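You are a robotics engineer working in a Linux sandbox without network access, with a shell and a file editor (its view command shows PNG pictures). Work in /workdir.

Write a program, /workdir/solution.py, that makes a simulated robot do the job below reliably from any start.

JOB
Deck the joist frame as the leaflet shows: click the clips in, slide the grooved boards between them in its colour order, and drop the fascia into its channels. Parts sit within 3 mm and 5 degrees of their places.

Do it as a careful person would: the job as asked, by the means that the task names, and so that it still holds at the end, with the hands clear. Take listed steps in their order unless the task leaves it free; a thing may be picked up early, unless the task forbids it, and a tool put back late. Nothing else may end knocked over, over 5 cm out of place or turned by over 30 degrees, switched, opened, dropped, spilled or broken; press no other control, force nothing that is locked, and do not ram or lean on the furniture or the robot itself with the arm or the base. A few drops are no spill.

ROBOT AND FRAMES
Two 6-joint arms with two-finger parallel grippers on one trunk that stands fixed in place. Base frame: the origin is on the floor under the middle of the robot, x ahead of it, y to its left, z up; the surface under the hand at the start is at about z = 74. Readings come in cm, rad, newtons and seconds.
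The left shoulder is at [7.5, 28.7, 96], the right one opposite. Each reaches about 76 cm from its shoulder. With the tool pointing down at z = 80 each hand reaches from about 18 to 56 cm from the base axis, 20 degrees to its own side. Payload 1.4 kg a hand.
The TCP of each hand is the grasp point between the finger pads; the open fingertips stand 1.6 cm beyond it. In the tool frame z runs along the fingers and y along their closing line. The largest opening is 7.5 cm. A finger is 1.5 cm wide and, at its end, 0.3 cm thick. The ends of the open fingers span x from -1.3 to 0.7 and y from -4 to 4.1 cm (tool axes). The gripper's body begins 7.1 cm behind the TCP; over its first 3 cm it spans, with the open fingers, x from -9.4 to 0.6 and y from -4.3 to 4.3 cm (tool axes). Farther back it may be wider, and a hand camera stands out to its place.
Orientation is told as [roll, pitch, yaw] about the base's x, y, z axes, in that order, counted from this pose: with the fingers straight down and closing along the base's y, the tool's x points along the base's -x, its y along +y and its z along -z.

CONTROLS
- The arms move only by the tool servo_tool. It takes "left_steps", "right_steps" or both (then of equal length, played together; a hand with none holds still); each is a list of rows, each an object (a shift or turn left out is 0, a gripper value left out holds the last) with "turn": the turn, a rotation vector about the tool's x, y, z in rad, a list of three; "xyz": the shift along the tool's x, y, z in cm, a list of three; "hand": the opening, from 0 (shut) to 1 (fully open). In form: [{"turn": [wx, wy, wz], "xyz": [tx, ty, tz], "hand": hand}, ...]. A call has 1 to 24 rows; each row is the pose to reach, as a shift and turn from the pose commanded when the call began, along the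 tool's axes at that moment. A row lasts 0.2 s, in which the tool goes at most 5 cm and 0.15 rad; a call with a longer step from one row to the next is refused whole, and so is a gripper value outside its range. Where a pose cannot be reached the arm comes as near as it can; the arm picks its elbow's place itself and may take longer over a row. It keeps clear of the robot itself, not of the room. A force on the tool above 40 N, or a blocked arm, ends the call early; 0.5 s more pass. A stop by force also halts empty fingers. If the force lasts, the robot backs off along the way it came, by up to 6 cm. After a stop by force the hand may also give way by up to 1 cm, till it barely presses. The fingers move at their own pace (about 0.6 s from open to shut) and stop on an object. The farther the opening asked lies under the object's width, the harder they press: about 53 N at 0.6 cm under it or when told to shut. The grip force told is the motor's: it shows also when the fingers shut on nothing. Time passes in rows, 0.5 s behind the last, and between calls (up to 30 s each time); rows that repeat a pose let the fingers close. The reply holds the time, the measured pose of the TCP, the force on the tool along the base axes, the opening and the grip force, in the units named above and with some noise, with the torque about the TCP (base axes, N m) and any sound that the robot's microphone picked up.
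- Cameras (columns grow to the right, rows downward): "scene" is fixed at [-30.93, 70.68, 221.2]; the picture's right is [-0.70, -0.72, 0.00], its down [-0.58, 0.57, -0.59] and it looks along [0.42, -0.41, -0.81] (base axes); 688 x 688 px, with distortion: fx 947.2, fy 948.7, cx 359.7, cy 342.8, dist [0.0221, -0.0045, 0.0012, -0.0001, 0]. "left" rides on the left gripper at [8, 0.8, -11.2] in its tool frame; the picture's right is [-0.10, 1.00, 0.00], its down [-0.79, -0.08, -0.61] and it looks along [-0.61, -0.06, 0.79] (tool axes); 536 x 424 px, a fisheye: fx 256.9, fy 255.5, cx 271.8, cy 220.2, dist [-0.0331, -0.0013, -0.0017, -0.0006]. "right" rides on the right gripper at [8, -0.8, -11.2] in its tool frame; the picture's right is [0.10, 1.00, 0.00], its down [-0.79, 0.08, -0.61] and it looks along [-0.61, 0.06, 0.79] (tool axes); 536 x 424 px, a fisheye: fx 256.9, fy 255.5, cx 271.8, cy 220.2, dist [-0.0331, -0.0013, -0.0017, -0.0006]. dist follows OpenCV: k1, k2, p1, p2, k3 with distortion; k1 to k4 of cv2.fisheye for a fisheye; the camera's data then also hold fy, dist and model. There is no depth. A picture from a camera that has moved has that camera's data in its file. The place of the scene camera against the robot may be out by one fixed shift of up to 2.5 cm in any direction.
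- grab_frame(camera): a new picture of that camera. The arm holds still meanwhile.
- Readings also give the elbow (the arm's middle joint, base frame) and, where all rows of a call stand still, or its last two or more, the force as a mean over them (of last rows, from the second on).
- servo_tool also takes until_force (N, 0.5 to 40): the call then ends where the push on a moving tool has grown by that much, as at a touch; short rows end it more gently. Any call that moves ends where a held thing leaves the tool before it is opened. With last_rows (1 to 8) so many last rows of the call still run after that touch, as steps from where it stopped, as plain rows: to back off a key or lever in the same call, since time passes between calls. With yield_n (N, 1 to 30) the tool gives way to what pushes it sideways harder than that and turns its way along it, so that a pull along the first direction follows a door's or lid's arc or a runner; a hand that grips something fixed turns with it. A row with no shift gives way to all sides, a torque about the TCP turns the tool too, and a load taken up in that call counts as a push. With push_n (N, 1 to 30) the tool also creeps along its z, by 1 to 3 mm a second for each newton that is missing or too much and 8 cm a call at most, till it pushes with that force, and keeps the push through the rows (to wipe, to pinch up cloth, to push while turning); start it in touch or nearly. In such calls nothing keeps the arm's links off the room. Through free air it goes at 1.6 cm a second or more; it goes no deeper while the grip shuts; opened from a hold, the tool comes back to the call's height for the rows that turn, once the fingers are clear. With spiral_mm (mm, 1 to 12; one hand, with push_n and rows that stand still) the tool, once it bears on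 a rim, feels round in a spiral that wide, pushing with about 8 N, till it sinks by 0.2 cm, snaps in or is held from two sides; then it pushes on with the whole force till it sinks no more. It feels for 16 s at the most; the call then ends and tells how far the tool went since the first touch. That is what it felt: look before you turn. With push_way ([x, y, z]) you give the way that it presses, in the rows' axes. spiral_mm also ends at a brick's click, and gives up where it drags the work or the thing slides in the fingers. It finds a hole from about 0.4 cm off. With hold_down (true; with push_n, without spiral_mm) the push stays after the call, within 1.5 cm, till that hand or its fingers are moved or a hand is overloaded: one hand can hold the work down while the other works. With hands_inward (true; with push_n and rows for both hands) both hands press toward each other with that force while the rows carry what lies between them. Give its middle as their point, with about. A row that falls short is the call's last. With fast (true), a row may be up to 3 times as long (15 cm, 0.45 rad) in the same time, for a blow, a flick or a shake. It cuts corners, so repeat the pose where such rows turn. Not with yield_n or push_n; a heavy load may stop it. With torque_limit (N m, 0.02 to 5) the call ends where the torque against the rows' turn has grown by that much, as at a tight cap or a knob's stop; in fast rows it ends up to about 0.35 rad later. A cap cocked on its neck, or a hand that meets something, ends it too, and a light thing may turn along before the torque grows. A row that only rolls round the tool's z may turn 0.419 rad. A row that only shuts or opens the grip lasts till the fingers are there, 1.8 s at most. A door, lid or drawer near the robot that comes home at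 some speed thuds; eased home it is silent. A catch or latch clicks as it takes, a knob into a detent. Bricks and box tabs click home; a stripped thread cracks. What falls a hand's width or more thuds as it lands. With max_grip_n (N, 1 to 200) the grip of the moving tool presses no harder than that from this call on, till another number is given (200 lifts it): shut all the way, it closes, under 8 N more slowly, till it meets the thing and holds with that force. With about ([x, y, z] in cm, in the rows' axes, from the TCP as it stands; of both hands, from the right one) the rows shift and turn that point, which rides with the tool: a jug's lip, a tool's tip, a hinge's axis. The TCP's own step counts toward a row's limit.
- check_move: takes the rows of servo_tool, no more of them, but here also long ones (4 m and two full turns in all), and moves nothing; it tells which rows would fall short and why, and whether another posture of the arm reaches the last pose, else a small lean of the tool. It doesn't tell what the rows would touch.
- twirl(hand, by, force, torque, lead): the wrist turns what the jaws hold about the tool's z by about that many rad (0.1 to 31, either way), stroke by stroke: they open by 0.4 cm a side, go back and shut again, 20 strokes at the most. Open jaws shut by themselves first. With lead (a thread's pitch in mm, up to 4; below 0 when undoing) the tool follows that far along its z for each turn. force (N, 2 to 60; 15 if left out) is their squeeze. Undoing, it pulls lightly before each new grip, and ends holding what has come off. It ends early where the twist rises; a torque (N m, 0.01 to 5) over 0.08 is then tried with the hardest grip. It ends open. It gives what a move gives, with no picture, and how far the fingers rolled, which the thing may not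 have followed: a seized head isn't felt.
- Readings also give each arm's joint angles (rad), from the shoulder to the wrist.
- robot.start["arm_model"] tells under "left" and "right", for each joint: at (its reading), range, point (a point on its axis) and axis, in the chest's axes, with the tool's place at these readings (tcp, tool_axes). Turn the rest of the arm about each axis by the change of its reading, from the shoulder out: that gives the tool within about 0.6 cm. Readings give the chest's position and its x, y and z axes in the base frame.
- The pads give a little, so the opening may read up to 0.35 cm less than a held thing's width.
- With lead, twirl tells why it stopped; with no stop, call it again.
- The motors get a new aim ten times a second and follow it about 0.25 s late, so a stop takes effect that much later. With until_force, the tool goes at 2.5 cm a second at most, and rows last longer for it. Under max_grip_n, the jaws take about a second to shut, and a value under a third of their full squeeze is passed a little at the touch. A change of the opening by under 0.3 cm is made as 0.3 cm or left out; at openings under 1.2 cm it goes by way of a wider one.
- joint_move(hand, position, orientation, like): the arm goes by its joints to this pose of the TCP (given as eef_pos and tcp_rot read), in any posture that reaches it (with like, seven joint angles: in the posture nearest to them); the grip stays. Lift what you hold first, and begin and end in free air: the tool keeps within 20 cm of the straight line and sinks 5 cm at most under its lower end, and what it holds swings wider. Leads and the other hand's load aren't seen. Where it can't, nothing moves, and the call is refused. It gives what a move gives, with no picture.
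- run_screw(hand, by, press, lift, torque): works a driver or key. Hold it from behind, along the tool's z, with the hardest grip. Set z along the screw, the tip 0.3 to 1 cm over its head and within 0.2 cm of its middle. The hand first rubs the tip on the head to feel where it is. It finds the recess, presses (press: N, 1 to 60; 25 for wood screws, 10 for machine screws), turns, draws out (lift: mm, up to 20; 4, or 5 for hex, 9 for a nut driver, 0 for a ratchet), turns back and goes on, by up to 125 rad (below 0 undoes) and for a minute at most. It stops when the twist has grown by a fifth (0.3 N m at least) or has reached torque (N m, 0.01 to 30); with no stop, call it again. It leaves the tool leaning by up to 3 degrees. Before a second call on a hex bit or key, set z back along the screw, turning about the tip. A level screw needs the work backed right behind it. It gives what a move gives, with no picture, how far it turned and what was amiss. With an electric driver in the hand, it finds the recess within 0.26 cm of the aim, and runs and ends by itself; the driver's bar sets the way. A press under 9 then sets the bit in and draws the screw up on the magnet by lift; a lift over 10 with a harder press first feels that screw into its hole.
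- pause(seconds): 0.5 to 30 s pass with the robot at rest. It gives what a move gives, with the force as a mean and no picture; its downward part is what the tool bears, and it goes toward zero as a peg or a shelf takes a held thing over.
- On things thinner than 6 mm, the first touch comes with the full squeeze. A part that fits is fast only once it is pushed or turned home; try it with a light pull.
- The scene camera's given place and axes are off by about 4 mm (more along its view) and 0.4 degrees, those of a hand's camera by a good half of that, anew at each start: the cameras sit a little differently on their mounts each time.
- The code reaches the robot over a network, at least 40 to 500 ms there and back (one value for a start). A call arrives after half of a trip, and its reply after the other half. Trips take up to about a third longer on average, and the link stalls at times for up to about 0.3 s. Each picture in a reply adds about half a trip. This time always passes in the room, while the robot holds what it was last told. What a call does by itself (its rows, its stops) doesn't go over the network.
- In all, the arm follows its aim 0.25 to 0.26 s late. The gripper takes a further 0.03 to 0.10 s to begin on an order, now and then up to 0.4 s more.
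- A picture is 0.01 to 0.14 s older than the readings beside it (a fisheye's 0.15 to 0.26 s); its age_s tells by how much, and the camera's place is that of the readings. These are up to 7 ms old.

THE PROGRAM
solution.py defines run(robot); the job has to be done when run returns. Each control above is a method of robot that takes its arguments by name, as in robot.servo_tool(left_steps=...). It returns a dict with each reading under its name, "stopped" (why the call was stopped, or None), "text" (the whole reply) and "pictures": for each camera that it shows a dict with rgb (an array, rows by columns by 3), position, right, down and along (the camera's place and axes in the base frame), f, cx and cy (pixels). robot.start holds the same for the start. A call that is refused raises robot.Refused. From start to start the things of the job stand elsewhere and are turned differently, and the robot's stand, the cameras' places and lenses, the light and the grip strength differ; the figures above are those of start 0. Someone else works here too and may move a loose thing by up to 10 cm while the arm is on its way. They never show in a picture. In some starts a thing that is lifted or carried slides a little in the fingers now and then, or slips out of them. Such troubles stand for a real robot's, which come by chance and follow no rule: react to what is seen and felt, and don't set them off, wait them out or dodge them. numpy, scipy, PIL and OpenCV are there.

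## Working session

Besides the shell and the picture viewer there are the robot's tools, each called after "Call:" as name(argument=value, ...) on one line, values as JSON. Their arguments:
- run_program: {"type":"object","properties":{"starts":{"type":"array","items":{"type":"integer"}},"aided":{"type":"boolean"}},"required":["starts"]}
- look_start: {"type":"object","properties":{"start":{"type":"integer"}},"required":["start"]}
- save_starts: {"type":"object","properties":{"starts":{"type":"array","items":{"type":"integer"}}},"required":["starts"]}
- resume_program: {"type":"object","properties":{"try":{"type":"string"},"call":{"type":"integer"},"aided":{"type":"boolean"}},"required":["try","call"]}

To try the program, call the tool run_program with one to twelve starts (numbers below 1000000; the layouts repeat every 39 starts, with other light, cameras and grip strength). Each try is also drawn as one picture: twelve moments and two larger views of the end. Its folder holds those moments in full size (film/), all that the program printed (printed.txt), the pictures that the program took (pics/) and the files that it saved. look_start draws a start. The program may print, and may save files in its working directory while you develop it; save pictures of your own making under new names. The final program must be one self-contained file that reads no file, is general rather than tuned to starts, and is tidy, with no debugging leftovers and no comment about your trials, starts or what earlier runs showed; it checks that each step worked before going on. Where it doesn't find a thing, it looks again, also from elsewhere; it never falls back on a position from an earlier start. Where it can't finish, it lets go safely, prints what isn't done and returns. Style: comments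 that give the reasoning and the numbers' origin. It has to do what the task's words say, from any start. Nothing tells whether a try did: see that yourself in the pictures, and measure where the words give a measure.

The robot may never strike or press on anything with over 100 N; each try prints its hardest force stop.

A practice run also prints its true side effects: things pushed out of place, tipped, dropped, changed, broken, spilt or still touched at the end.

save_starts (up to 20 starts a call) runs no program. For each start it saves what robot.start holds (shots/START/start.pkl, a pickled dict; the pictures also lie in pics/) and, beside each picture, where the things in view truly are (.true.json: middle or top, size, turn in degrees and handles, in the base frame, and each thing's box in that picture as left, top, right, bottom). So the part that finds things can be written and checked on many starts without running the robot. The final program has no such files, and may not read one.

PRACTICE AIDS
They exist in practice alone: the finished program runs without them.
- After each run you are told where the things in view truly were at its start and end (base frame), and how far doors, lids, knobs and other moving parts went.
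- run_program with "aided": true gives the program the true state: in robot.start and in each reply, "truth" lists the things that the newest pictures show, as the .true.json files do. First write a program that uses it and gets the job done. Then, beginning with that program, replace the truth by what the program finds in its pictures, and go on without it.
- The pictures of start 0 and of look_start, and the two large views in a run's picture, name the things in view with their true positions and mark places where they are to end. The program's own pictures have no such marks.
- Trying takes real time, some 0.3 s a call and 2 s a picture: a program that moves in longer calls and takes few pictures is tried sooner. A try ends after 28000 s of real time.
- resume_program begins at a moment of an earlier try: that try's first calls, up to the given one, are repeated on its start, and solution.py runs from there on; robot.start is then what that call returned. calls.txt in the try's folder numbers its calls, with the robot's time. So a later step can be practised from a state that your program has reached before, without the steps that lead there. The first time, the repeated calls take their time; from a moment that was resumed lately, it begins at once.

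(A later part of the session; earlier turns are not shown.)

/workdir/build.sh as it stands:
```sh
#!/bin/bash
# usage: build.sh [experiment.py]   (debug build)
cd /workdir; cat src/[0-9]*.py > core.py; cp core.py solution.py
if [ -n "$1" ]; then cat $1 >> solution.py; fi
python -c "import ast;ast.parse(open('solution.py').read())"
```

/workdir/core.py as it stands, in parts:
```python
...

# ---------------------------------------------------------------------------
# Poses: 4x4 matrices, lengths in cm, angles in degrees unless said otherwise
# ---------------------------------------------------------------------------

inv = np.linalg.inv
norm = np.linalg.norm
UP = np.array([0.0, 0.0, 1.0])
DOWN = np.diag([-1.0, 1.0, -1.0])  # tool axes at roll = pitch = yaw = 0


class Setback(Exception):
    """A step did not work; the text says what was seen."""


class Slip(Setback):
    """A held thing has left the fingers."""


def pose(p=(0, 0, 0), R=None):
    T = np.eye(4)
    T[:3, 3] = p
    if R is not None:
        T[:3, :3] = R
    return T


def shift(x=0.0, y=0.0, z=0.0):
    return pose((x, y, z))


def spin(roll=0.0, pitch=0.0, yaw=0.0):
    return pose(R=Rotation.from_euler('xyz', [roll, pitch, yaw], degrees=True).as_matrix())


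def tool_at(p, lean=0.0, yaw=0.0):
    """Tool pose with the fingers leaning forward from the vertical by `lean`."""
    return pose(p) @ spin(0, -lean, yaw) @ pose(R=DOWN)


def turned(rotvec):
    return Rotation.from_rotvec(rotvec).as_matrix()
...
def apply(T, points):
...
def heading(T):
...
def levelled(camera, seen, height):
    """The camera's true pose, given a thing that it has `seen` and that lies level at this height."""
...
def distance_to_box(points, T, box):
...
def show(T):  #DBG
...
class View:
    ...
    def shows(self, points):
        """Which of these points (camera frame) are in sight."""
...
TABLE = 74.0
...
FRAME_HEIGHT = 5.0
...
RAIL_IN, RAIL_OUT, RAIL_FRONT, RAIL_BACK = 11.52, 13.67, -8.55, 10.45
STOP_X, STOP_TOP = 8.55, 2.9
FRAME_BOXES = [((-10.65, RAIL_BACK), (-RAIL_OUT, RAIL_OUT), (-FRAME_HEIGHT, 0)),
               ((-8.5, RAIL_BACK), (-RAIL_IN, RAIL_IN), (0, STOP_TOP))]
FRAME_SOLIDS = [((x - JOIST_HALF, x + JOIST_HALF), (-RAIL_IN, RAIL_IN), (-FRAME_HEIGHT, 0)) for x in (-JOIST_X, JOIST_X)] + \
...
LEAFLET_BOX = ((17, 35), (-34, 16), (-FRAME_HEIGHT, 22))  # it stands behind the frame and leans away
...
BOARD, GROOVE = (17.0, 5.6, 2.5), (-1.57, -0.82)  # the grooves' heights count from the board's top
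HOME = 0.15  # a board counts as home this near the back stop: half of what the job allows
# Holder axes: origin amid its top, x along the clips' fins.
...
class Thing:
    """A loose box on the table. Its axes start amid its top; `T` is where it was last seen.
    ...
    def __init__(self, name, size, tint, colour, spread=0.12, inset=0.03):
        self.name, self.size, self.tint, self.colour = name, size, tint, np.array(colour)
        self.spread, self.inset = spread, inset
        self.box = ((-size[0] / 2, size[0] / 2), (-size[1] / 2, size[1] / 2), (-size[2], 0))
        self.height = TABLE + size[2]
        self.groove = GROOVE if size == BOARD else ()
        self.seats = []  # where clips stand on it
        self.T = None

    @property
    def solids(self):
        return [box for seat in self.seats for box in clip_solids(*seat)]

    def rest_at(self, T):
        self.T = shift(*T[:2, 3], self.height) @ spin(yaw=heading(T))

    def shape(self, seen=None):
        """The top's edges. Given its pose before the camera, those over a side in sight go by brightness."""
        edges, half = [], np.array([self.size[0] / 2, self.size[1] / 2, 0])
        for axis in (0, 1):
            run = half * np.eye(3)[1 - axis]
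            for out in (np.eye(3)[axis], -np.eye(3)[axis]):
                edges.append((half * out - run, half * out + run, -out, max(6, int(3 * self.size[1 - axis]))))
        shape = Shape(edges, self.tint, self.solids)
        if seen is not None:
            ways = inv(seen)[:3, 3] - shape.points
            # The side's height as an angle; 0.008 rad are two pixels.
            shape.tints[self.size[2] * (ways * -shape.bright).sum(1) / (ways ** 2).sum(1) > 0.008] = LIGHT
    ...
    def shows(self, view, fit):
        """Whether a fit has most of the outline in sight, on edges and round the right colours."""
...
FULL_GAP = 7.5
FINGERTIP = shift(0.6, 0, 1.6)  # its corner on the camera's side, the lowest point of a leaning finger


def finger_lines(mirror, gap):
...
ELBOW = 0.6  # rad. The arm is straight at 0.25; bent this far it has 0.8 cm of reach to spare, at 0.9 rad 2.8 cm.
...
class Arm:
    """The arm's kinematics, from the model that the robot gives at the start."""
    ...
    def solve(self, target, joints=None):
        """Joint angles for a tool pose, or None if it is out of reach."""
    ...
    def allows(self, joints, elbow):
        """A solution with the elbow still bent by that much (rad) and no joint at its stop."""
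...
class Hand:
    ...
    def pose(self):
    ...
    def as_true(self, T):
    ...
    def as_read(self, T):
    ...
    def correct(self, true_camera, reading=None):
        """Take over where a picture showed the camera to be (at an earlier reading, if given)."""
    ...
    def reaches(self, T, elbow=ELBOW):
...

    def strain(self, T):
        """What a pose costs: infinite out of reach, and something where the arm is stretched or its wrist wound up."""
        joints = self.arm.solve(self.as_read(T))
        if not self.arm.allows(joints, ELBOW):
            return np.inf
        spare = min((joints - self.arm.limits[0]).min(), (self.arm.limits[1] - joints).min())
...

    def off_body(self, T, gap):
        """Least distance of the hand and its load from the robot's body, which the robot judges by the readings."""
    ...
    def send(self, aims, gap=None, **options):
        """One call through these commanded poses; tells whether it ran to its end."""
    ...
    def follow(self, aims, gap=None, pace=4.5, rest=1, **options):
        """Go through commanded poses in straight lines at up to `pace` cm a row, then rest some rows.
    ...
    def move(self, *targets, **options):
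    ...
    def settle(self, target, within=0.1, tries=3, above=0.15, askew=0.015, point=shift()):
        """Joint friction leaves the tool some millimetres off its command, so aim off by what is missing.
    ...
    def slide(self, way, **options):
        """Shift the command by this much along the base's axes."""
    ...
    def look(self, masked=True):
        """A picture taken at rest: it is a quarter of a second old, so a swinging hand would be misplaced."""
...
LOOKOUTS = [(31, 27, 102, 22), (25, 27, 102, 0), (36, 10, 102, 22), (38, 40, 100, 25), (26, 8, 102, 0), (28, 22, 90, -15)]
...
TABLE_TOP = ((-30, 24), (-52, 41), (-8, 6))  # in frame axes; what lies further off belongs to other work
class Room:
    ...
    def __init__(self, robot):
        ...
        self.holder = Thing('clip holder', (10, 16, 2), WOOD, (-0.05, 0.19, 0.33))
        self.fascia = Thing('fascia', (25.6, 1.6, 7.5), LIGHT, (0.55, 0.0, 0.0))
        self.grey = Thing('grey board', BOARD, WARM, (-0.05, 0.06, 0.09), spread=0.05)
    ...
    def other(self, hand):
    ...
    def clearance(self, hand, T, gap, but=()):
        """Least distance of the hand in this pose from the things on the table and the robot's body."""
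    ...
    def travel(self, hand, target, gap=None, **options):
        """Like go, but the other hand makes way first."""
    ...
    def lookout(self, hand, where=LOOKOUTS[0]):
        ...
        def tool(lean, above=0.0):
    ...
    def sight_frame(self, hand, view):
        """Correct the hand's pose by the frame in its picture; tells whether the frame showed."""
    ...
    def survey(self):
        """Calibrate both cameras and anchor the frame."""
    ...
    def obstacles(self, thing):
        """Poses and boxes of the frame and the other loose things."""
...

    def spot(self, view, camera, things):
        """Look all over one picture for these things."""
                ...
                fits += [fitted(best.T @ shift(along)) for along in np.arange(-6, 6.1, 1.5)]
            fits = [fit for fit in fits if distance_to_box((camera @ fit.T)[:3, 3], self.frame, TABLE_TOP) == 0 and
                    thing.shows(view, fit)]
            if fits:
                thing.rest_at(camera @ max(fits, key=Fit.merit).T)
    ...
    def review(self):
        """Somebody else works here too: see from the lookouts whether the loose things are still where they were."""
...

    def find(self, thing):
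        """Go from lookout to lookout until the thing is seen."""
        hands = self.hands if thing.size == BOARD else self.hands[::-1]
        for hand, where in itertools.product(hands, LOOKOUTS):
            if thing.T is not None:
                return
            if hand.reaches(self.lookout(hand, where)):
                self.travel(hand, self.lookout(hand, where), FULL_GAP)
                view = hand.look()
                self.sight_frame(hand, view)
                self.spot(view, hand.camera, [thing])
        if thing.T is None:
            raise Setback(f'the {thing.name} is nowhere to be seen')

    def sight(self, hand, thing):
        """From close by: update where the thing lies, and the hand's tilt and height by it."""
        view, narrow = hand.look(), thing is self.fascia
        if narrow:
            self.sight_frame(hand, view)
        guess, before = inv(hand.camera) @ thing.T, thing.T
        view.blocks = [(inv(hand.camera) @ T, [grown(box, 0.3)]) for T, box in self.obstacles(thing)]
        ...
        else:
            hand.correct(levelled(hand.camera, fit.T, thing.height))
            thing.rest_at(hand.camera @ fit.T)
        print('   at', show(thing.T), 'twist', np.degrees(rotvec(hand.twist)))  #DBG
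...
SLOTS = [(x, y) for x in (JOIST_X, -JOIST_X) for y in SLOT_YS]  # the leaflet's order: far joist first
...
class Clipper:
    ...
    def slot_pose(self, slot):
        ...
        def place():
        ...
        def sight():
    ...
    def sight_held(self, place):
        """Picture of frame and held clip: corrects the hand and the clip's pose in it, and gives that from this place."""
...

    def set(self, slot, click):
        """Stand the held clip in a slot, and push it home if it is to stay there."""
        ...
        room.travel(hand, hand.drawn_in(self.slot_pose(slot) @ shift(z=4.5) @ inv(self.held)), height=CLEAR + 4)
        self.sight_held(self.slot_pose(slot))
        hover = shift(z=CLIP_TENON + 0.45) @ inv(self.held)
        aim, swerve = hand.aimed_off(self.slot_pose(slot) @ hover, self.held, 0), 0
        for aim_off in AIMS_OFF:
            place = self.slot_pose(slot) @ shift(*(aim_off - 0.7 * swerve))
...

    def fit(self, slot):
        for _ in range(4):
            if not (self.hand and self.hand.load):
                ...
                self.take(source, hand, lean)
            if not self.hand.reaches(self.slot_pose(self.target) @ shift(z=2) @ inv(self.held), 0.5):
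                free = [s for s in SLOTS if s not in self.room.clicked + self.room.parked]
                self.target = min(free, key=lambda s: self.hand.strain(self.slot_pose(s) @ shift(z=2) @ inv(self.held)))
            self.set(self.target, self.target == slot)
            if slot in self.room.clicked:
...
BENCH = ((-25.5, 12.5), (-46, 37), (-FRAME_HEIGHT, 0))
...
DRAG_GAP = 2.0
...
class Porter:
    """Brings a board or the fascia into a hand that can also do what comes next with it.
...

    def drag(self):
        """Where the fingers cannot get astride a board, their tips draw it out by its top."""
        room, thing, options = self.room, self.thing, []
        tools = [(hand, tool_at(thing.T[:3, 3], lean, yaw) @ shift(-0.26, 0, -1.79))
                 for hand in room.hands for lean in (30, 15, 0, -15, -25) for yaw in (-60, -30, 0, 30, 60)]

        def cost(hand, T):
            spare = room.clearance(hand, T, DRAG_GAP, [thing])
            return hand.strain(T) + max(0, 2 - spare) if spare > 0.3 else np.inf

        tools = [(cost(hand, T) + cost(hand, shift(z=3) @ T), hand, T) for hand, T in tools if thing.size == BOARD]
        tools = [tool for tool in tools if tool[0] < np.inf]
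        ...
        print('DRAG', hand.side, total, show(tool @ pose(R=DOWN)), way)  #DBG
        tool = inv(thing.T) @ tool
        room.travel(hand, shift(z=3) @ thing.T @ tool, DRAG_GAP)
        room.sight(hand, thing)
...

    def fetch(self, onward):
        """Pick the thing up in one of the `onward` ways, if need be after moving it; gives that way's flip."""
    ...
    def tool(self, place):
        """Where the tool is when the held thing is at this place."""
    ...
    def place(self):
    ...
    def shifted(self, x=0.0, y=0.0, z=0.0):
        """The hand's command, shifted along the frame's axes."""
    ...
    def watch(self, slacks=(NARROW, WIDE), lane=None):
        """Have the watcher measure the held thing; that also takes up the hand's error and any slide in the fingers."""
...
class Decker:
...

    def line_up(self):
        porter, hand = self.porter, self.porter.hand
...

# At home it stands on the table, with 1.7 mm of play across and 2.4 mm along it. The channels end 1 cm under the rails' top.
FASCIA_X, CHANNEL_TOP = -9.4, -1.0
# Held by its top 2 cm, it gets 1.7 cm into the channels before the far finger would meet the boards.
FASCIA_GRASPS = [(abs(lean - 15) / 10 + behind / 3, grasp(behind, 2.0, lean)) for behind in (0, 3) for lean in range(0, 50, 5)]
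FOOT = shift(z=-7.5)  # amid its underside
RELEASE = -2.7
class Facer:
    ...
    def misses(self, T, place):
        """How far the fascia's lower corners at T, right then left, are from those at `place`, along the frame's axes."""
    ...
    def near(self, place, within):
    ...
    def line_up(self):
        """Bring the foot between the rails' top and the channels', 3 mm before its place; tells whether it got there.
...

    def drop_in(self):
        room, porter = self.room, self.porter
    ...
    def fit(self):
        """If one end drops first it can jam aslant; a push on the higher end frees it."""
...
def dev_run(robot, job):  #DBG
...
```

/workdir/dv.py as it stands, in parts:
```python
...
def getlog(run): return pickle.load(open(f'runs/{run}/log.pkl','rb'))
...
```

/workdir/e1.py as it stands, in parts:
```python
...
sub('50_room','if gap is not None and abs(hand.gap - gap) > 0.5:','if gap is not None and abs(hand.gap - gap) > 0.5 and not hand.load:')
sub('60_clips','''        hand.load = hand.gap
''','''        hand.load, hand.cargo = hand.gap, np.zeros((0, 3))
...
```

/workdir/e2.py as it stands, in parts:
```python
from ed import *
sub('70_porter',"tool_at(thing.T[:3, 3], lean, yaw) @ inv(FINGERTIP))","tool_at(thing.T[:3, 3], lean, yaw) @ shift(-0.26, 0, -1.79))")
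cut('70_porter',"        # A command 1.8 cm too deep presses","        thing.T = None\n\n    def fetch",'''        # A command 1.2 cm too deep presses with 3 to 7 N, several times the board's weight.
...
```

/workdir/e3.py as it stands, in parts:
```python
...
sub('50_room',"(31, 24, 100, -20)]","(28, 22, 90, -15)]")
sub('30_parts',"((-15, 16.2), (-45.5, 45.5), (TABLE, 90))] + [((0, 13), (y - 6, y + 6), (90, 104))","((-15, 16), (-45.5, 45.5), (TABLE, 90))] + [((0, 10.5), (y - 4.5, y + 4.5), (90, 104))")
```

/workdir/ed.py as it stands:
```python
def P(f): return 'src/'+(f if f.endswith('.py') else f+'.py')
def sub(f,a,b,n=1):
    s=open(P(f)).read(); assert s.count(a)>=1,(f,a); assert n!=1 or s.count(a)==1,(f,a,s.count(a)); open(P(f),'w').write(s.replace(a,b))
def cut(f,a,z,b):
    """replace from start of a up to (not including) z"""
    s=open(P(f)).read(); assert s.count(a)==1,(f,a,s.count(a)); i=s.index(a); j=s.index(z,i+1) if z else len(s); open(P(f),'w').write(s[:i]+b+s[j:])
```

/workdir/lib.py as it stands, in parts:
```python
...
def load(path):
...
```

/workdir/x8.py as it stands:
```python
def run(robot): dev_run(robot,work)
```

```bash
cd /workdir && cat > e4.py <<'E'
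from ed import *
cut('80_fascia','    def line_up(self):','    def drop_in','''    def line_up(self, y):
        """Bring the foot between the rails' top and the channels', 3 mm before its place; tells whether it got there.

        The arm swallows 7 mm of any turn from going up to going down, so the last steps all go down.
        """
        porter, hand, high = self.porter, self.porter.hand, self.place(-0.4, y, 2.0)
        for _ in range(3):
            hand.settle(porter.tool(high), 0.15, 2, 0.6, 0.006, porter.held @ FOOT)
            porter.watch()
            if self.near(self.place(-0.4, y, self.foot()[2]), (0.2, 0.25, 0.15)):
                break
        for foot in (0.7, -0.3, -0.3):
            hand.follow([porter.shifted(*((-0.3, y, foot) - self.foot()))], pace=0.5)
            porter.watch()
            if self.foot()[2] < -0.05:
                break
        return self.near(self.place(-0.3, y, -0.5), (0.3, 0.3, 0.55))

    def enter(self):
        """Lean it lightly on the rails' ends, which guide it one way, and rock it the other while it sinks."""
        porter, hand, aim_off = self.porter, self.porter.hand, 0
        for _ in range(6):
            if self.line_up(aim_off):
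                x, y, z = -self.foot() + (0.5, aim_off, CHANNEL_TOP - 1.1)
                hand.send([porter.shifted(x * min(1, row / 3), y + 0.55 * np.sin(max(0, row - 4) * np.pi / 4), z * row / 24)
                           for row in range(1, 25)])
                hand.follow([porter.shifted(-0.2, 0, max(RELEASE - self.foot()[2], -1))], pace=0.4)
                porter.watch()
                # A corner on a channel's rim would be 1.7 cm too high, one before a channel 2 cm too near.
                if self.near(self.place(foot=RELEASE), (0.9, 0.7, 1.0)):
                    return
                right, left = self.misses(porter.place(), self.place())[:, 2]
                if abs(right - left) > 1:  # the end that stays up has overshot its channel
                    aim_off += 0.28 * np.sign(right - left)
            hand.follow([porter.shifted(-0.3, 0, 0.6), porter.shifted(-0.5, 0, 3.0 - self.foot()[2])], pace=1)
            porter.watch()
        raise Setback('the fascia does not enter its channels')

''')
E
python e4.py; grep -c -E "out of reach|passed its limit" runs/03[6-9]*/trace.txt runs/040*/trace.txt | grep -v ":0" | sed 's/runs.//;s/.trace.txt//' | tr '\n' ' '; echo; grep -h -o -E "\(row [0-9]+: [^;)]*" runs/03[6-9]*/trace.txt runs/040*/trace.txt | sed 's/row [0-9]*//' | sort | uniq -c | head; python - <<'E'
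from dv import *
L=getlog('040_start85')
st=pickle.load(open('shots/4/start.pkl','rb'))
for l in L[:75]:
    if 540<l['t']<570 or 190<l['t']<222:
        a=Arm(st,l['side']); j=a.solve(l['reading']); print(l['t'],l['side'],l['reading'][:3,3],j)
E
```

```text
036_start44:2 036_start47:2 036_start52:1 036_start62:1 036_start63:1 036_start64:1 037_start69:1 037_start72:3 037_start74:3 038_start3:1 039_start70:1 039_start83:2 039_start85:5 039_start93:2 040_start85:3 
      7 (: joint 4 at its end (1 is at the shoulder
      1 (: joint 6 at its end (1 is at the shoulder
      4 (: the arm can't take that pose from this posture
      2 (: the arm is stretched
     14 (: the arm would meet the robot's body
204.8 right [ 52.36 -27.22  83.72] [ 0.14  0.43  2.13 -0.28  1.82  0.09]
207.2 right [ 51.94 -26.39  79.86] [ 0.15  0.54  2.13 -0.33  1.79  0.13]
216.9 right [56.98  4.63 85.35] [0.71 1.09 0.82 0.58 2.12 0.52]
220.8 right [57.66  5.37 84.01] [0.71 1.34 0.36 0.86 2.12 0.52]
```

```bash
cd /workdir && cat > e4.py <<'E'
from ed import *
sub('60_clips','''        self.sight_held(self.slot_pose(slot))
''','''        self.sight_held(self.slot_pose(slot))
        if self.strain(slot) == np.inf:  # only this picture tells how the wrist stands over there
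            return
''')
sub('60_clips','''    def set(self, slot, click):''','''    def strain(self, slot):
        """What it costs the arm to hold its clip over this slot."""
        return self.hand.strain(self.slot_pose(slot) @ shift(z=3) @ inv(self.held), 0.5)

    def set(self, slot, click):''')
cut('60_clips','            if not self.hand.reaches(self.slot_pose(self.target)','            self.set(self.target','''            if self.strain(self.target) == np.inf:
                self.target = min((s for s in SLOTS if s not in self.room.clicked + self.room.parked), key=self.strain)
''')
sub('60_clips','''    def fit(self, slot):
        for _ in range(4):''','''    def fit(self, slot):
        for _ in range(5):''')
sub('40_hand','def strain(self, T):','def strain(self, T, elbow=ELBOW):')
sub('40_hand','if not self.arm.allows(joints, ELBOW):','if not self.arm.allows(joints, elbow):')
E
python e4.py; ./build.sh x8.py; cat q9.py; grep -n -E "pic |slipped|spotted|Setback" runs/039_start80/trace.txt | awk -F: '$1>380' | head -40 | cut -c1-90 | tr '\n' ';'
```

```text
from dv import *
import sys
L=getlog(sys.argv[1]); ims=[]
for i in map(int,sys.argv[2:]):
    l=L[i]; v=mkview(l); ims.append(overlay(v,[],(20,0,516,424),1.5,mask=False,label=i))
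sheet(ims,min(3,len(ims)) if len(ims)!=4 else 2,'v/a.png')
384:   pic 53 right;397:   pic 54 left;398:   pic 55 right;409:   pic 56 right;414:   pic 57 right;423:Setback: what the right hand held has slipped out.;424:! 341.0 356.1 what the right hand held has slipped out;428:   pic 58 left;429:   pic 59 right;455:   pic 60 right;459:   pic 61 right;462:   pic 62 right;465:   pic 63 right;469:   pic 64 right;475:   pic 65 right;493:   pic 66 left;510:   pic 67 left;527:   pic 68 left;542:   pic 69 left;557:   pic 70 left;574:   pic 71 left;590:Setback: the fascia is nowhere to be seen.;594:   pic 72 left;595:   pic 73 right;619:   pic 74 right;630:   pic 75 right;634:   pic 76 right;645:   pic 77 right;656:   pic 78 right;672:   pic 79 right;690:   pic 80 left;706:   pic 81 left;723:   pic 82 left;738:   pic 83 left;755:   pic 84 left;772:   pic 85 left;788:Setback: the fascia is nowhere to be seen.;792:   pic 86 left;793:   pic 87 right;819:   pic 88 right;
```

```bash
cd /workdir && python q9.py 039_start80 53 59 60 62 63 64 && python - <<'E'
from dv import *
L=getlog('039_start80')
for i in (53,59,60,64):
    print([(t['centre'],t['size'],t['yaw'],t['tilt']) for t in L[i]['truth'] or [] if 'fascia' in t['name']])
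E
```

```text
[([28.1, -19.4, 77.7], [25.6, 1.6, 7.5], -83.0, 0)]
[([23.3, -27.3, 74.8], [25.6, 1.6, 7.5], -92.0, 90)]
[([23.3, -27.3, 74.8], [25.6, 1.6, 7.5], -92.0, 90)]
[([23.3, -27.3, 74.8], [25.6, 1.6, 7.5], -92.0, 90)]
```

View /workdir/v/a.png

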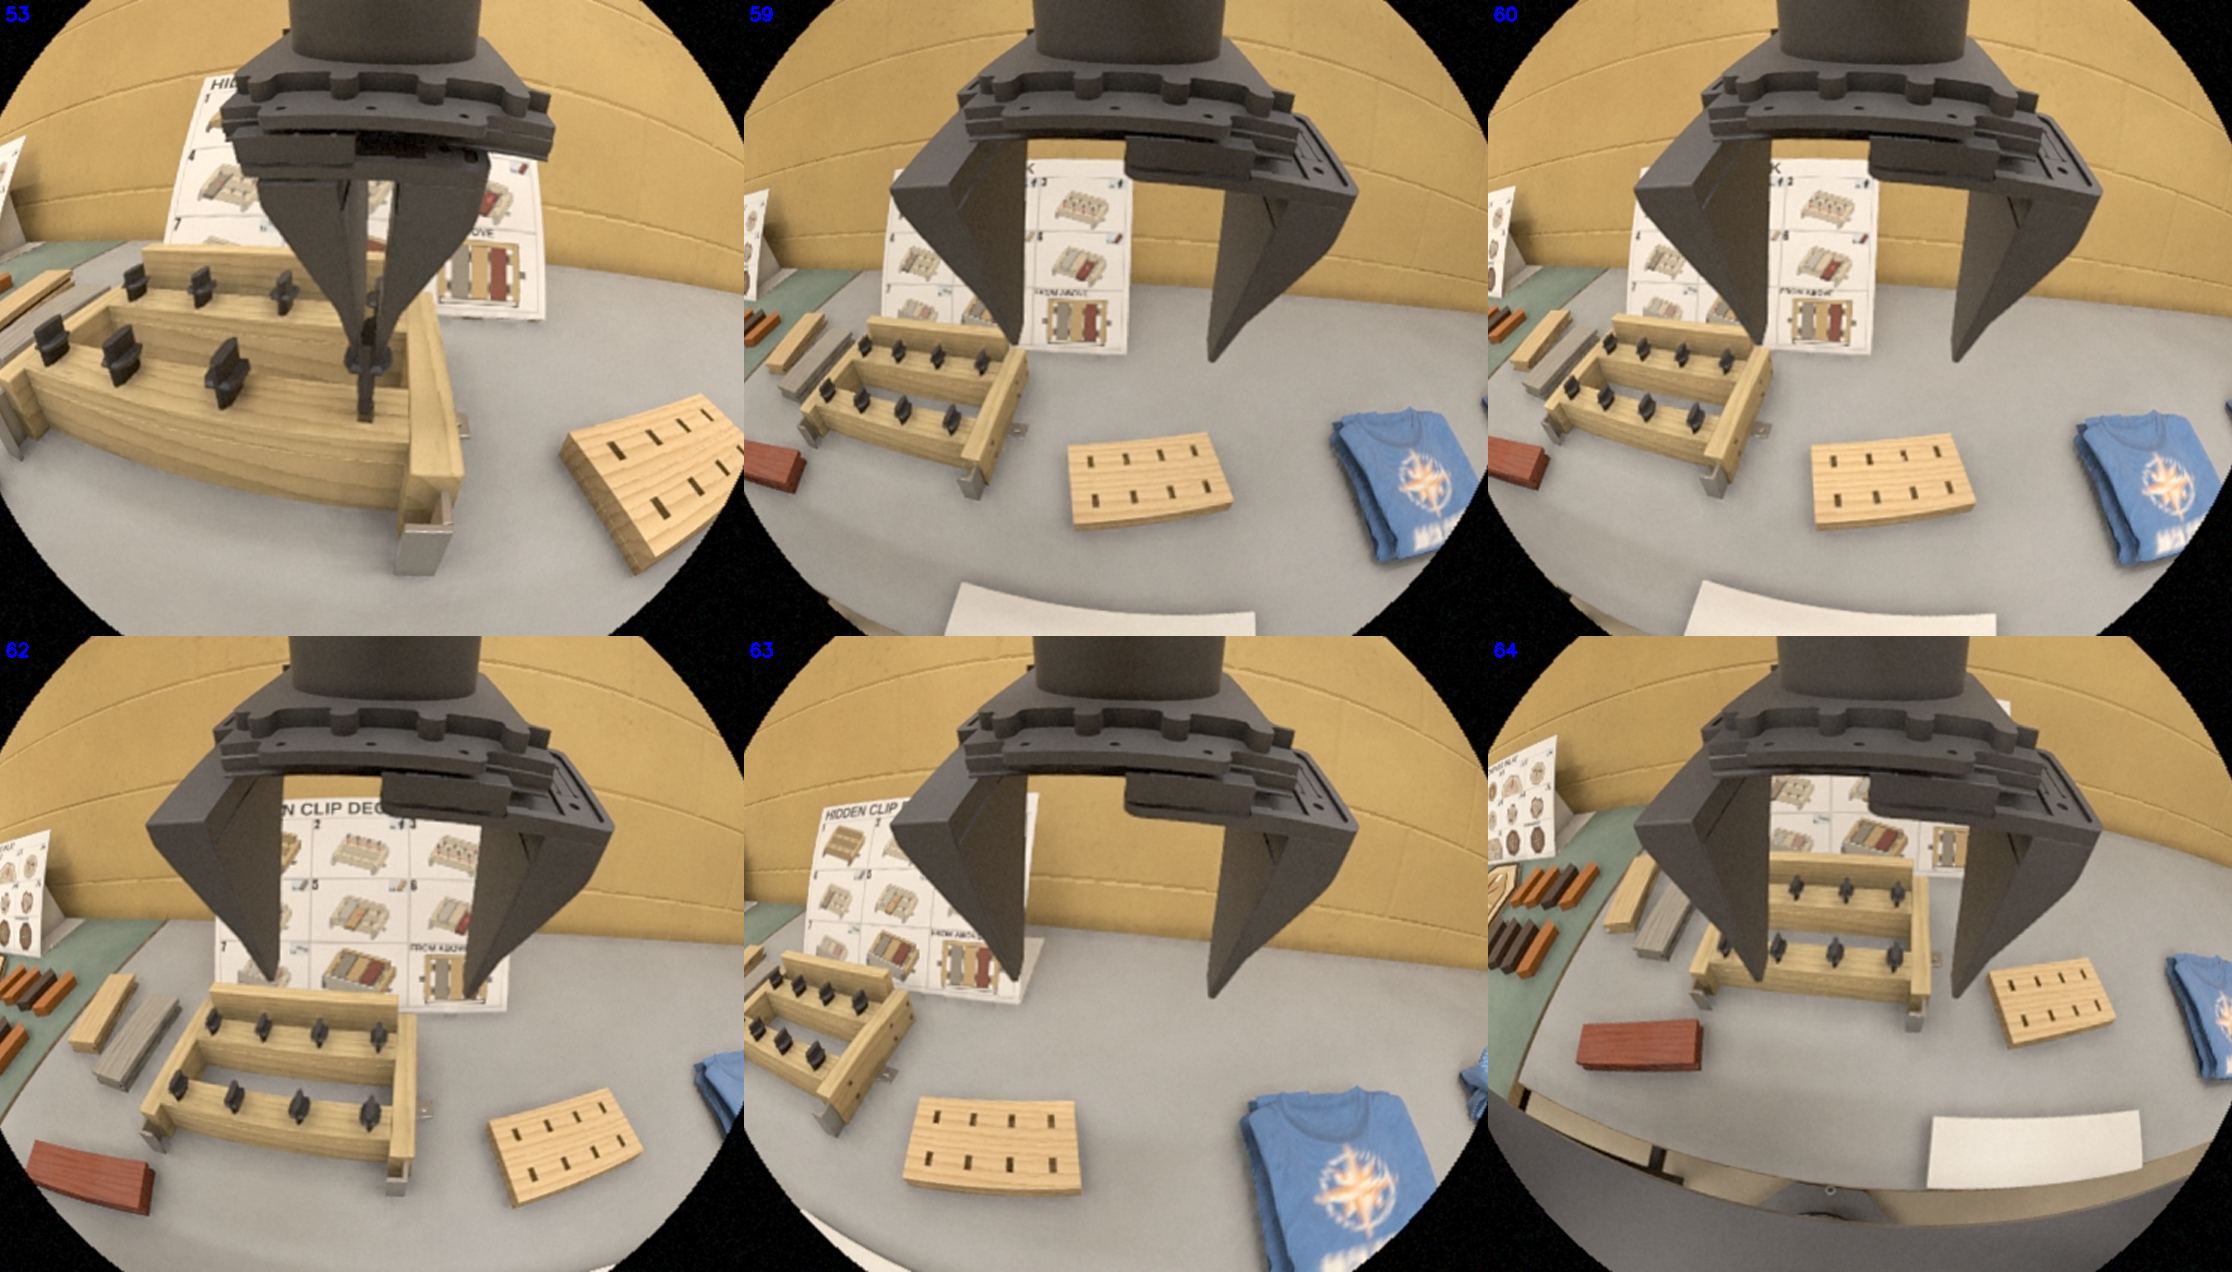

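```bash
cd /workdir && cat s2.py; grep -n -B7 "spotted fascia" runs/039_start80/trace.txt | grep -E "pic|spotted|fascia" | tail -12 | cut -c1-100; grep -m1 "^frame" runs/039_start80/trace.txt
```

```text
from dv import *
import glob,io,contextlib,sys,os
class S: start=pickle.load(open('shots/4/start.pkl','rb'))
seen=set()
for f in sorted(glob.glob('runs/*/log.pkl'),reverse=True):
    run=f.split('/')[1]; st=int(run.split('start')[1])
    if st in seen or not os.path.exists(f'runs/{run}/trace.txt'): continue
    tr=open(f'runs/{run}/trace.txt').read()
    if not tr.startswith('   l t=') or 'table [' not in tr or tr.count('spot frame')!=2: continue
    L=getlog(run)
    if len(L)<5 or not L[3].get('truth'): continue
    seen.add(st)
    import re
    fr=[float(x) for x in re.search(r'\nframe \[([^\]]*)\]',tr).group(1).split()]
    tabs=[np.array([float(x) for x in m.split()]) for m in re.findall(r'\ntable \[([^\]]*)\]',tr)]
    room=Room(S); room.frame=shift(*fr); out=io.StringIO()
    truth={t['name']:t for l in L[:8] for t in (l['truth'] or [])}
    with contextlib.redirect_stdout(out):
      for h,l,tab in ((room.right,L[3],tabs[1]),(room.left,L[1],tabs[0])):
        h.mount=l['mount']; h.reading=l['reading']; h.gap=7.5; h.table_colour=tab; v=h.view(l['picture'],7.5)
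        cam=room.frame@inv(room.spot_frame(h,v))
        room.spot(v,cam,[t for t in room.loose if (t.size==BOARD)==(h is room.left)])
    res=[]
    for t in room.loose:
        tt=[x for n,x in truth.items() if t.name.split()[0] in n and ('clip' not in n or 'holder' in n) and ('board' in n or 'holder' in n)]
        if t.T is None: res.append(t.name[:4]+':none')
        elif tt:
            d=norm(np.array(tt[0]['centre'][:2])-t.T[:2,3]); 
            if d>1.2: res.append(f'{t.name[:4]}:{d:.1f}')
        else: res.append(t.name[:4]+':?')
    print(st,res,flush=True) if res else None
16-   fascia 0.86/164 like [0.96]
17-   fascia 0.79/164 like [0.96]
18-   fascia 0.77/164 like [0.96]
19:spotted fascia [ 28.3  -19.46  81.5 ] [  0.     0.   -82.45]
1269-   fascia 0.74/124 like [0.98]
1270-   fascia 0.72/125 like [0.98]
1271-   fascia 0.72/123 like [0.98]
1272-   fascia 0.72/123 like [0.98]
1273-   fascia 0.71/122 like [0.98]
1274-   fascia 0.69/123 like [0.98]
1275-   fascia 0.76/87 like [0.98]
1276:spotted fascia [ 64.45 -21.79  81.5 ] [  0.     0.   -37.62]
frame [48.33 -0.16 79.  ] [ 0.    0.   -0.17]
```

```bash
cd /workdir && cat > e4.py <<'E'
from ed import *
sub('30_parts','''        self.box = ((-size[0] / 2, size[0] / 2), (-size[1] / 2, size[1] / 2), (-size[2], 0))
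        self.height = TABLE + size[2]
''','')
sub('30_parts','''    @property
    def solids(self):''','''    @property
    def box(self):
        length, width, height = self.size
        return (-length / 2, length / 2), (-width / 2, width / 2), (-height, 0)

    @property
    def height(self):
        return TABLE + self.size[2]

    @property
    def solids(self):''')
sub('30_parts',"HOME = 0.15","STANDING, FALLEN = (25.6, 1.6, 7.5), (25.6, 7.5, 1.6)  # the fascia's size either way\nHOME = 0.15")
sub('30_parts',"STOP_X, STOP_TOP = 8.55, 2.9\nFRAME_BOXES = [((-10.65, RAIL_BACK)","STOP_X, STOP_TOP = 8.55, 2.9\nCHANNEL_FRONT, CHANNEL_TOP = -10.65, -1.0\nFRAME_BOXES = [((CHANNEL_FRONT, RAIL_BACK)")
sub('80_fascia',''' The channels end 1 cm under the rails' top.
FASCIA_X, CHANNEL_TOP = -9.4, -1.0''','''
FASCIA_X = -9.4''')
sub('50_room',"Thing('fascia', (25.6, 1.6, 7.5),","Thing('fascia', STANDING,")
sub('50_room','''            fits = [fit for fit in fits if distance_to_box((camera @ fit.T)[:3, 3], self.frame, TABLE_TOP) == 0 and
                    thing.shows(view, fit)]
''','''            fits = [fit for fit in fits if self.on_table(camera @ fit.T) and thing.shows(view, fit)]
''')
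sub('50_room','''    def spot(self, view, camera, things):''','''    def on_table(self, T):
        """The leaflet's white margin would pass for the fascia."""
        return distance_to_box(T[:3, 3], self.frame, TABLE_TOP) == 0 and distance_to_box(T[:3, 3], self.frame, LEAFLET_BOX) > 3

    def spot(self, view, camera, things):''')
cut('50_room','    def find(self, thing):','    def sight(self','''    def find(self, thing):
        """Go from lookout to lookout until the thing is seen. A fascia that stands nowhere may have fallen over."""
        hands, views = self.hands if thing.size == BOARD else self.hands[::-1], []
        for hand, where in itertools.product(hands, LOOKOUTS):
            if thing.T is None and hand.reaches(self.lookout(hand, where)):
                self.travel(hand, self.lookout(hand, where), FULL_GAP)
                view = hand.look()
                self.sight_frame(hand, view)
                views.append((view, hand.camera))
                self.spot(*views[-1], [thing])
        if thing.T is None and thing is self.fascia:
            thing.size = FALLEN if thing.size == STANDING else STANDING
            for view, camera in views:
                if thing.T is None:
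                    self.spot(view, camera, [thing])
        if thing.T is None:
            raise Setback(f'the {thing.name} is nowhere to be seen')

''')
sub('50_room','''        view, narrow = hand.look(), thing is self.fascia
        if narrow:
            self.sight_frame(hand, view)
''','''        view, narrow = hand.look(), thing.size == STANDING
        anchored = thing is self.fascia and self.sight_frame(hand, view)
''')
sub('50_room','''            hand.correct(levelled(hand.camera, fit.T, thing.height))
''','''            if not anchored:
                hand.correct(levelled(hand.camera, fit.T, thing.height))
''')
cut('70_porter','        tool = inv(thing.T) @ tool\n','    def fetch','''        self.draw(hand, inv(thing.T) @ tool, [pose(way) @ thing.T])
        thing.T = None

    def draw(self, hand, tool, places):
        """Press on the thing's top with the tool in this pose on it, and lead it through these places."""
        room, thing = self.room, self.thing
        room.travel(hand, shift(z=3) @ thing.T @ tool, DRAG_GAP)
        room.sight(hand, thing)
        hand.settle(shift(z=1) @ thing.T @ tool, 0.3, 2, 0.3)
        # A command 1.2 cm too deep presses with 3 to 7 N, several times the thing's weight.
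        hand.slide(((thing.T @ tool - hand.pose)[2, 3] - 1.2) * UP, pace=0.8)
        touch = inv(thing.T) @ hand.pose
        hand.follow([hand.as_read(place @ inv(thing.T) @ hand.as_true(hand.aim)) for place in places], pace=0.8)
        hand.slide((places[-1] @ touch - hand.pose)[:3, 3] * (1, 1, 0), pace=0.8)
        hand.slide(6 * UP, pace=1.5)
        thing.T = places[-1]

''')
sub('70_porter',"tool_at(thing.T[:3, 3], lean, yaw) @ shift(-0.26, 0, -1.79))","tool_at(thing.T[:3, 3], lean, yaw) @ inv(POINT))")
sub('30_parts',"of a leaning finger\n","of a leaning finger\nPOINT = shift(0.26, 0, 1.79)    # that of an upright one\n")
cut('70_porter','''        def cost(hand, T):
            spare = room.clearance(hand, T, DRAG_GAP''','        tools = [(cost(hand, T)','        cost = self.drawing_cost\n')
sub('70_porter','''    def drag(self):''','''    def drawing_cost(self, hand, T):
        spare = self.room.clearance(hand, T, DRAG_GAP, [self.thing])
        return hand.strain(T) + max(0, 2 - spare) if spare > 0.3 else np.inf

    def drag(self):''')
open('src/78_fallen.py','w').write('''# ---------------------------------------------------------------------------
# A fascia that has fallen over
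# ---------------------------------------------------------------------------

class Righter:
    """Flat, the fascia is as wide as the fingers open. So they draw it before the channels and tip it up against those."""

    def __init__(self, porter):
        self.porter, self.room, self.fascia = porter, porter.room, porter.thing
        self.goal = self.room.frame @ shift(CHANNEL_FRONT - FALLEN[1] / 2 - 0.5, 0, FALLEN[2] - FRAME_HEIGHT) @ spin(yaw=90)

    def errors(self, T):
        """How far it lies out from the channels, aside, and askew."""
        aside, out = (inv(self.goal) @ T)[:2, 3]
        return out, aside, (heading(inv(self.goal) @ T) + 90) % 180 - 90

    def remoteness(self, T):
        """The way that it still has to go: to a lane 4 cm out from the channels, along that, and in."""
        out, aside, askew = self.errors(T)
        astray = abs(aside) + FALLEN[0] / 2 * np.radians(abs(askew))
        lane = 0.5 * min(astray, 8)
        return astray + abs(out - lane) + lane

    def moves(self):
        """(Where to press along it, places on its way). Drawn by its middle it slides; by one end it turns about the other."""
        T, (out, aside, askew) = self.fascia.T, self.errors(self.fascia.T)
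        ways = [(-aside, -out), (-aside, 4 - out), (0, 4 - out), (-aside / 2, 4 - out)]
        ways += [(length * np.cos(angle), length * np.sin(angle)) for length in (3, 6, 12) for angle in np.radians(range(0, 360, 30))]
        for way in ways:
            yield 0, [pose(part * self.goal[:3, :2] @ way) @ T for part in np.arange(1, 9) / 8]
        for end, angle in itertools.product((-1, 1), (-askew, -askew / 2, -30, -15, 15, 30)):
            hinge = shift(-end * FALLEN[0] / 2)
            yield 10 * end, [T @ hinge @ spin(yaw=part * angle) @ inv(hinge) for part in np.arange(1, 9) / 8]

    def leeway(self, T):
        """How far it is, less its outer 5 mm, from all else, and how far within the table; 8 mm of each are enough."""
        room, outline = self.room, apply(T @ shift(z=-0.5), self.fascia.shape().points - 0.5 * -self.fascia.shape().bright)
        return np.array([min(0.8, *(distance_to_box(outline, place, box).min() for place, box in room.obstacles(self.fascia))),
                         -distance_to_box(outline, room.frame, BENCH).max()])

    def draw(self):
        """The move that gains most, of those that a hand can make."""
        T, least = self.fascia.T, self.leeway(self.fascia.T) - 0.1
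        for along, places in sorted(self.moves(), key=lambda move: self.remoteness(move[1][-1])):
            if all(np.all(self.leeway(place) > least) for place in places):
                options = []
                for hand, lean, yaw in itertools.product(self.room.hands, (20, 0, -15), (0, -35, 35)):
                    tool = inv(T) @ tool_at(apply(T, (along, 0, 0)), lean, yaw) @ inv(POINT)
                    stations = [shift(z=3) @ T, T, places[3], places[-1]]
                    options.append((sum(self.porter.drawing_cost(hand, place @ tool) for place in stations), hand, tool))
                cost, hand, tool = min(options, key=lambda option: option[0])
                if cost < 16:
                    print('DRAW', hand.side, along, round(cost, 1), np.array(self.errors(T)), np.array(self.errors(places[-1])))  #DBG
                    self.porter.draw(hand, tool, places[3::4] if along else places[-1:])
                    return self.room.sight(hand, self.fascia)
        raise Setback('no hand can draw the fallen fascia')

    def tip_up(self):
        """Shut fingertips push on its near edge, 1.5 cm too deep, and friction takes that edge along on its arc."""
        room, (_, width, thickness) = self.room, FALLEN

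        def tool(x, z, roll, yaw, lean):
            return room.frame @ shift(CHANNEL_FRONT + x, 0, z - FRAME_HEIGHT) @ spin(pitch=-roll) @ tool_at((0, 0, 0), lean, yaw) @ inv(POINT)

        def arc(angle):
            sin, cos = np.sin(np.radians(angle)), np.cos(np.radians(angle))
            return -thickness * sin - (width - 1.5) * cos + 0.5 * sin, (width - 1.5) * sin + 0.5 * cos + 0.5 * min(1, angle / 20)

        start = -width - self.errors(self.fascia.T)[0] - 2
        options = [(sum(hand.strain(T) for T in tools) + abs(roll - 22) / 5 + abs(lean) / 10, hand, (roll, yaw, lean))
                   for hand, roll, yaw, lean in itertools.product(room.hands, (10, 16, 22), (-90, 90), (0, 15, 30))
                   for tools in [[tool(x, z, roll, yaw, lean) for x, z in ((start, 0), (start, 6), arc(90))]]
                   if min(hand.off_body(T, 0) for T in tools) > 0.5]
        cost, hand, turn = min(options, key=lambda option: option[0], default=(np.inf, None, None))
        if cost == np.inf:
            raise Setback('no hand can tip the fascia up')
        print('TIP', hand.side, cost, turn)  #DBG
        room.travel(hand, tool(start, 6, *turn), 0)
        room.sight_frame(hand, hand.look())
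        hand.settle(tool(start, 1.2, *turn), 0.3, 2, 0.3)
        hand.slide((tool(start, -0.2, *turn) - hand.pose)[:3, 3], pace=0.5)
        lag = hand.aim @ inv(hand.as_read(tool(start, -0.2, *turn)))
        for angle in range(0, 106, 15):
            hand.follow([pose(lag[:3, 3] * 0) @ hand.as_read(tool(*arc(angle), *turn))], pace=0.5, rest=0)
            hand.look(); print('!', angle, (inv(room.frame) @ hand.pose @ POINT)[:3, 3] + (-CHANNEL_FRONT, 0, 5), hand.force, [(t['centre'], t['tilt']) for t in hand.robot.truth if 'fascia' in t['name']])  #DBG
        hand.slide(6 * UP, pace=1)
        self.fascia.size = STANDING
        self.fascia.rest_at(room.frame @ shift(CHANNEL_FRONT - thickness / 2) @ spin(yaw=90))

    def stand_up(self):
        for _ in range(14):
            self.room.find(self.fascia)
            if self.fascia.size == STANDING:
                return
            out, aside, askew = self.errors(self.fascia.T)
            # Its ends overlap the channels' fronts by 1.2 cm.
            if out < 1.2 and abs(aside) < 0.5 and abs(askew) < 6:
                self.tip_up()
                self.room.review()
            else:
                try:
                    self.draw()
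                except Setback as setback:
                    print(f'Setback: {setback}.')
        raise Setback('the fallen fascia does not stand up')


''')
E
python e4.py; cat > x14.py <<'E'
def topple(room, way):
    f=room.fascia; p=Porter(room,f,FASCIA_GRASPS)
    room.find(f); here=p.ways([f.T]); w=min(here,key=lambda w:here[w][0]); hand=w[0]
    f.T=f.T@spin(yaw=here[w][1]); tool=f.T@FASCIA_GRASPS[w[1]][1]
    side=np.sign(f.T[:3,1]@way); d=f.T[:3,1]*side
    room.travel(hand,pose(-2.5*d+5*UP)@tool,0); room.sight_frame(hand,hand.look())
    hand.move(pose(-2.5*d+0.5*UP)@tool); hand.move(pose(1.5*d+0.5*UP)@tool,pace=0.5); hand.slide(8*UP)
    f.T=None
    return p
def job(room):
    room.survey()
    p=topple(room,np.array([-1,0,0]) if room.fascia.T[0,3]>27 else np.array([1,0,0]))
    Righter(p).stand_up()
    print('! up', show(inv(room.frame)@room.fascia.T))
def run(robot): dev_run(robot,job)
E
./build.sh x14.py
```

```text
(no output)
```

Call:
run_program(starts=[80,57], aided=true)

```text
start 80: the program ran to its end; ended at 245 s after 149 calls; force stops 0; side effects: none; picture: runs/041_start80/film.png
truly, at the start (base frame, cm): grey grooved board middle [52.5, 23.2, 75.2], turned -91.0 degrees; beige grooved board middle [56.6, 33.4, 75.2], turned -80.0 degrees; red grooved board middle [30.3, 19.3, 75.2], turned -166.0 degrees; white fascia board middle [28.1, -19.4, 77.7], turned -83.0 degrees; black deck clip middle [39.2, -25.2, 76.6], turned -78.0 degrees; black deck clip middle [39.9, -28.9, 76.6], turned -78.0 degrees; black deck clip middle [40.7, -32.7, 76.6], turned -78.0 degrees; black deck clip middle [41.5, -36.4, 76.6], turned -78.0 degrees; black deck clip middle [44.1, -24.2, 76.6], turned -78.0 degrees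; black deck clip middle [44.8, -27.9, 76.6], turned -78.0 degrees; black deck clip middle [45.6, -31.7, 76.6], turned -78.0 degrees; black deck clip middle [46.4, -35.4, 76.6], turned -78.0 degrees; clip holder middle [42.8, -30.3, 75.0], turned -78.0 degrees
truly, at the end (base frame, cm): grey grooved board middle [52.5, 23.2, 75.2], turned -91.0 degrees; beige grooved board middle [56.6, 33.4, 75.2], turned -80.0 degrees; red grooved board middle [30.4, 19.6, 75.2], turned -166.0 degrees; white fascia board middle [32.3, -2.7, 74.8], turned -90.0 degrees; black deck clip middle [39.2, -25.2, 76.6], turned -78.0 degrees; black deck clip middle [39.9, -28.9, 76.6], turned -78.0 degrees; black deck clip middle [40.7, -32.7, 76.6], turned -78.0 degrees; black deck clip middle [41.5, -36.4, 76.6], turned -78.0 degrees; black deck clip middle [44.1, -24.2, 76.6], turned -78.0 degrees; black deck clip middle [44.8, -27.9, 76.6], turned -78.0 degrees; black deck clip middle [45.6, -31.7, 76.6], turned -78.0 degrees; black deck clip middle [46.4, -35.4, 76.6], turned -78.0 degrees; folded blue t-shirt middle [39.7, -65.2, 77.1], turned -89.0 degrees; clip holder middle [42.8, -30.3, 75.0], turned -78.0 degrees; folded blue t-shirt middle [40.0, -64.8, 75.0], turned -91.0 degrees; orange border piece middle [42.2, 48.9, 75.1], turned -1.0 degrees
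Traceback (most recent call last):
  File "solution.py", line 2329, in dev_run
    try: job(dev_room(robot))  #DBG
         ~~~^^^^^^^^^^^^^^^^^
  File "solution.py", line 2346, in job
    Righter(p).stand_up()
    ~~~~~~~~~~~~~~~~~~~^^
  File "solution.py", line 2126, in stand_up
    raise Setback('the fallen fascia does not stand up')
<run_path>.Setback: the fallen fascia does not stand up

 42 pics 139s

start 57: the program ran to its end; ended at 67 s after 31 calls; force stops 0; side effects: deck fascia on the floor; picture: runs/041_start57/film.png
truly, at the start (base frame, cm): grey grooved board middle [55.5, 20.1, 75.2], turned -81.0 degrees; beige grooved board middle [64.0, 32.7, 75.2], turned 82.0 degrees; red grooved board middle [34.6, 24.2, 75.2], turned -25.0 degrees; white fascia board middle [29.5, -27.8, 77.7], turned -91.0 degrees; black deck clip middle [47.8, -20.2, 76.6], turned -81.0 degrees; black deck clip middle [48.4, -23.9, 76.6], turned -81.0 degrees; black deck clip middle [49.1, -27.7, 76.6], turned -81.0 degrees; black deck clip middle [49.7, -31.4, 76.6], turned -81.0 degrees; black deck clip middle [52.8, -19.3, 76.6], turned -81.0 degrees; black deck clip middle [53.4, -23.1, 76.6], turned -81.0 degrees; black deck clip middle [54.0, -26.8, 76.6], turned -81.0 degrees; black deck clip middle [54.6, -30.6, 76.6], turned -81.0 degrees; folded blue t-shirt middle [44.7, -65.2, 77.1], turned -89.0 degrees; folded blue t-shirt middle [45.0, -64.8, 75.0], turned -91.0 degrees; clip holder middle [51.2, -25.4, 75.0], turned -81.0 degrees
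truly, at the end (base frame, cm): grey grooved board middle [55.5, 20.1, 75.2], turned -81.0 degrees; beige grooved board middle [64.0, 32.7, 75.2], turned 82.0 degrees; red grooved board middle [34.6, 24.2, 75.2], turned -25.0 degrees; white fascia board middle [15.2, -29.8, 3.4], turned -87.0 degrees; black deck clip middle [47.8, -20.2, 76.6], turned -81.0 degrees; black deck clip middle [48.4, -23.9, 76.6], turned -81.0 degrees; black deck clip middle [49.1, -27.7, 76.6], turned -81.0 degrees; black deck clip middle [49.7, -31.4, 76.6], turned -81.0 degrees; black deck clip middle [52.8, -19.3, 76.6], turned -81.0 degrees; black deck clip middle [53.4, -23.1, 76.6], turned -81.0 degrees; black deck clip middle [54.0, -26.8, 76.6], turned -81.0 degrees; black deck clip middle [54.6, -30.6, 76.6], turned -81.0 degrees; orange border piece middle [47.2, 48.9, 75.1], turned -1.0 degrees; folded blue t-shirt middle [44.7, -65.2, 77.1], turned -89.0 degrees; folded blue t-shirt middle [45.0, -64.8, 75.0], turned -91.0 degrees; brown border piece middle [47.2, 55.5, 75.1], turned 1.0 degrees
Traceback (most recent call last):
  File "solution.py", line 2329, in dev_run
    try: job(dev_room(robot))  #DBG
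         ~~~^^^^^^^^^^^^^^^^^
  File "solution.py", line 2346, in job
    Righter(p).stand_up()
    ~~~~~~~~~~~~~~~~~~~^^
  File "solution.py", line 2113, in stand_up
    self.room.find(self.fascia)
    ~~~~~~~~~~~~~~^^^^^^^^^^^^^
  File "solution.py", line 1202, in find
    raise Setback(f'the {thing.name} is nowhere to be seen')
<run_path>.Setback: the fascia is nowhere to be seen

! 25.2 ['heard: thud']
 14 pics 47s
```

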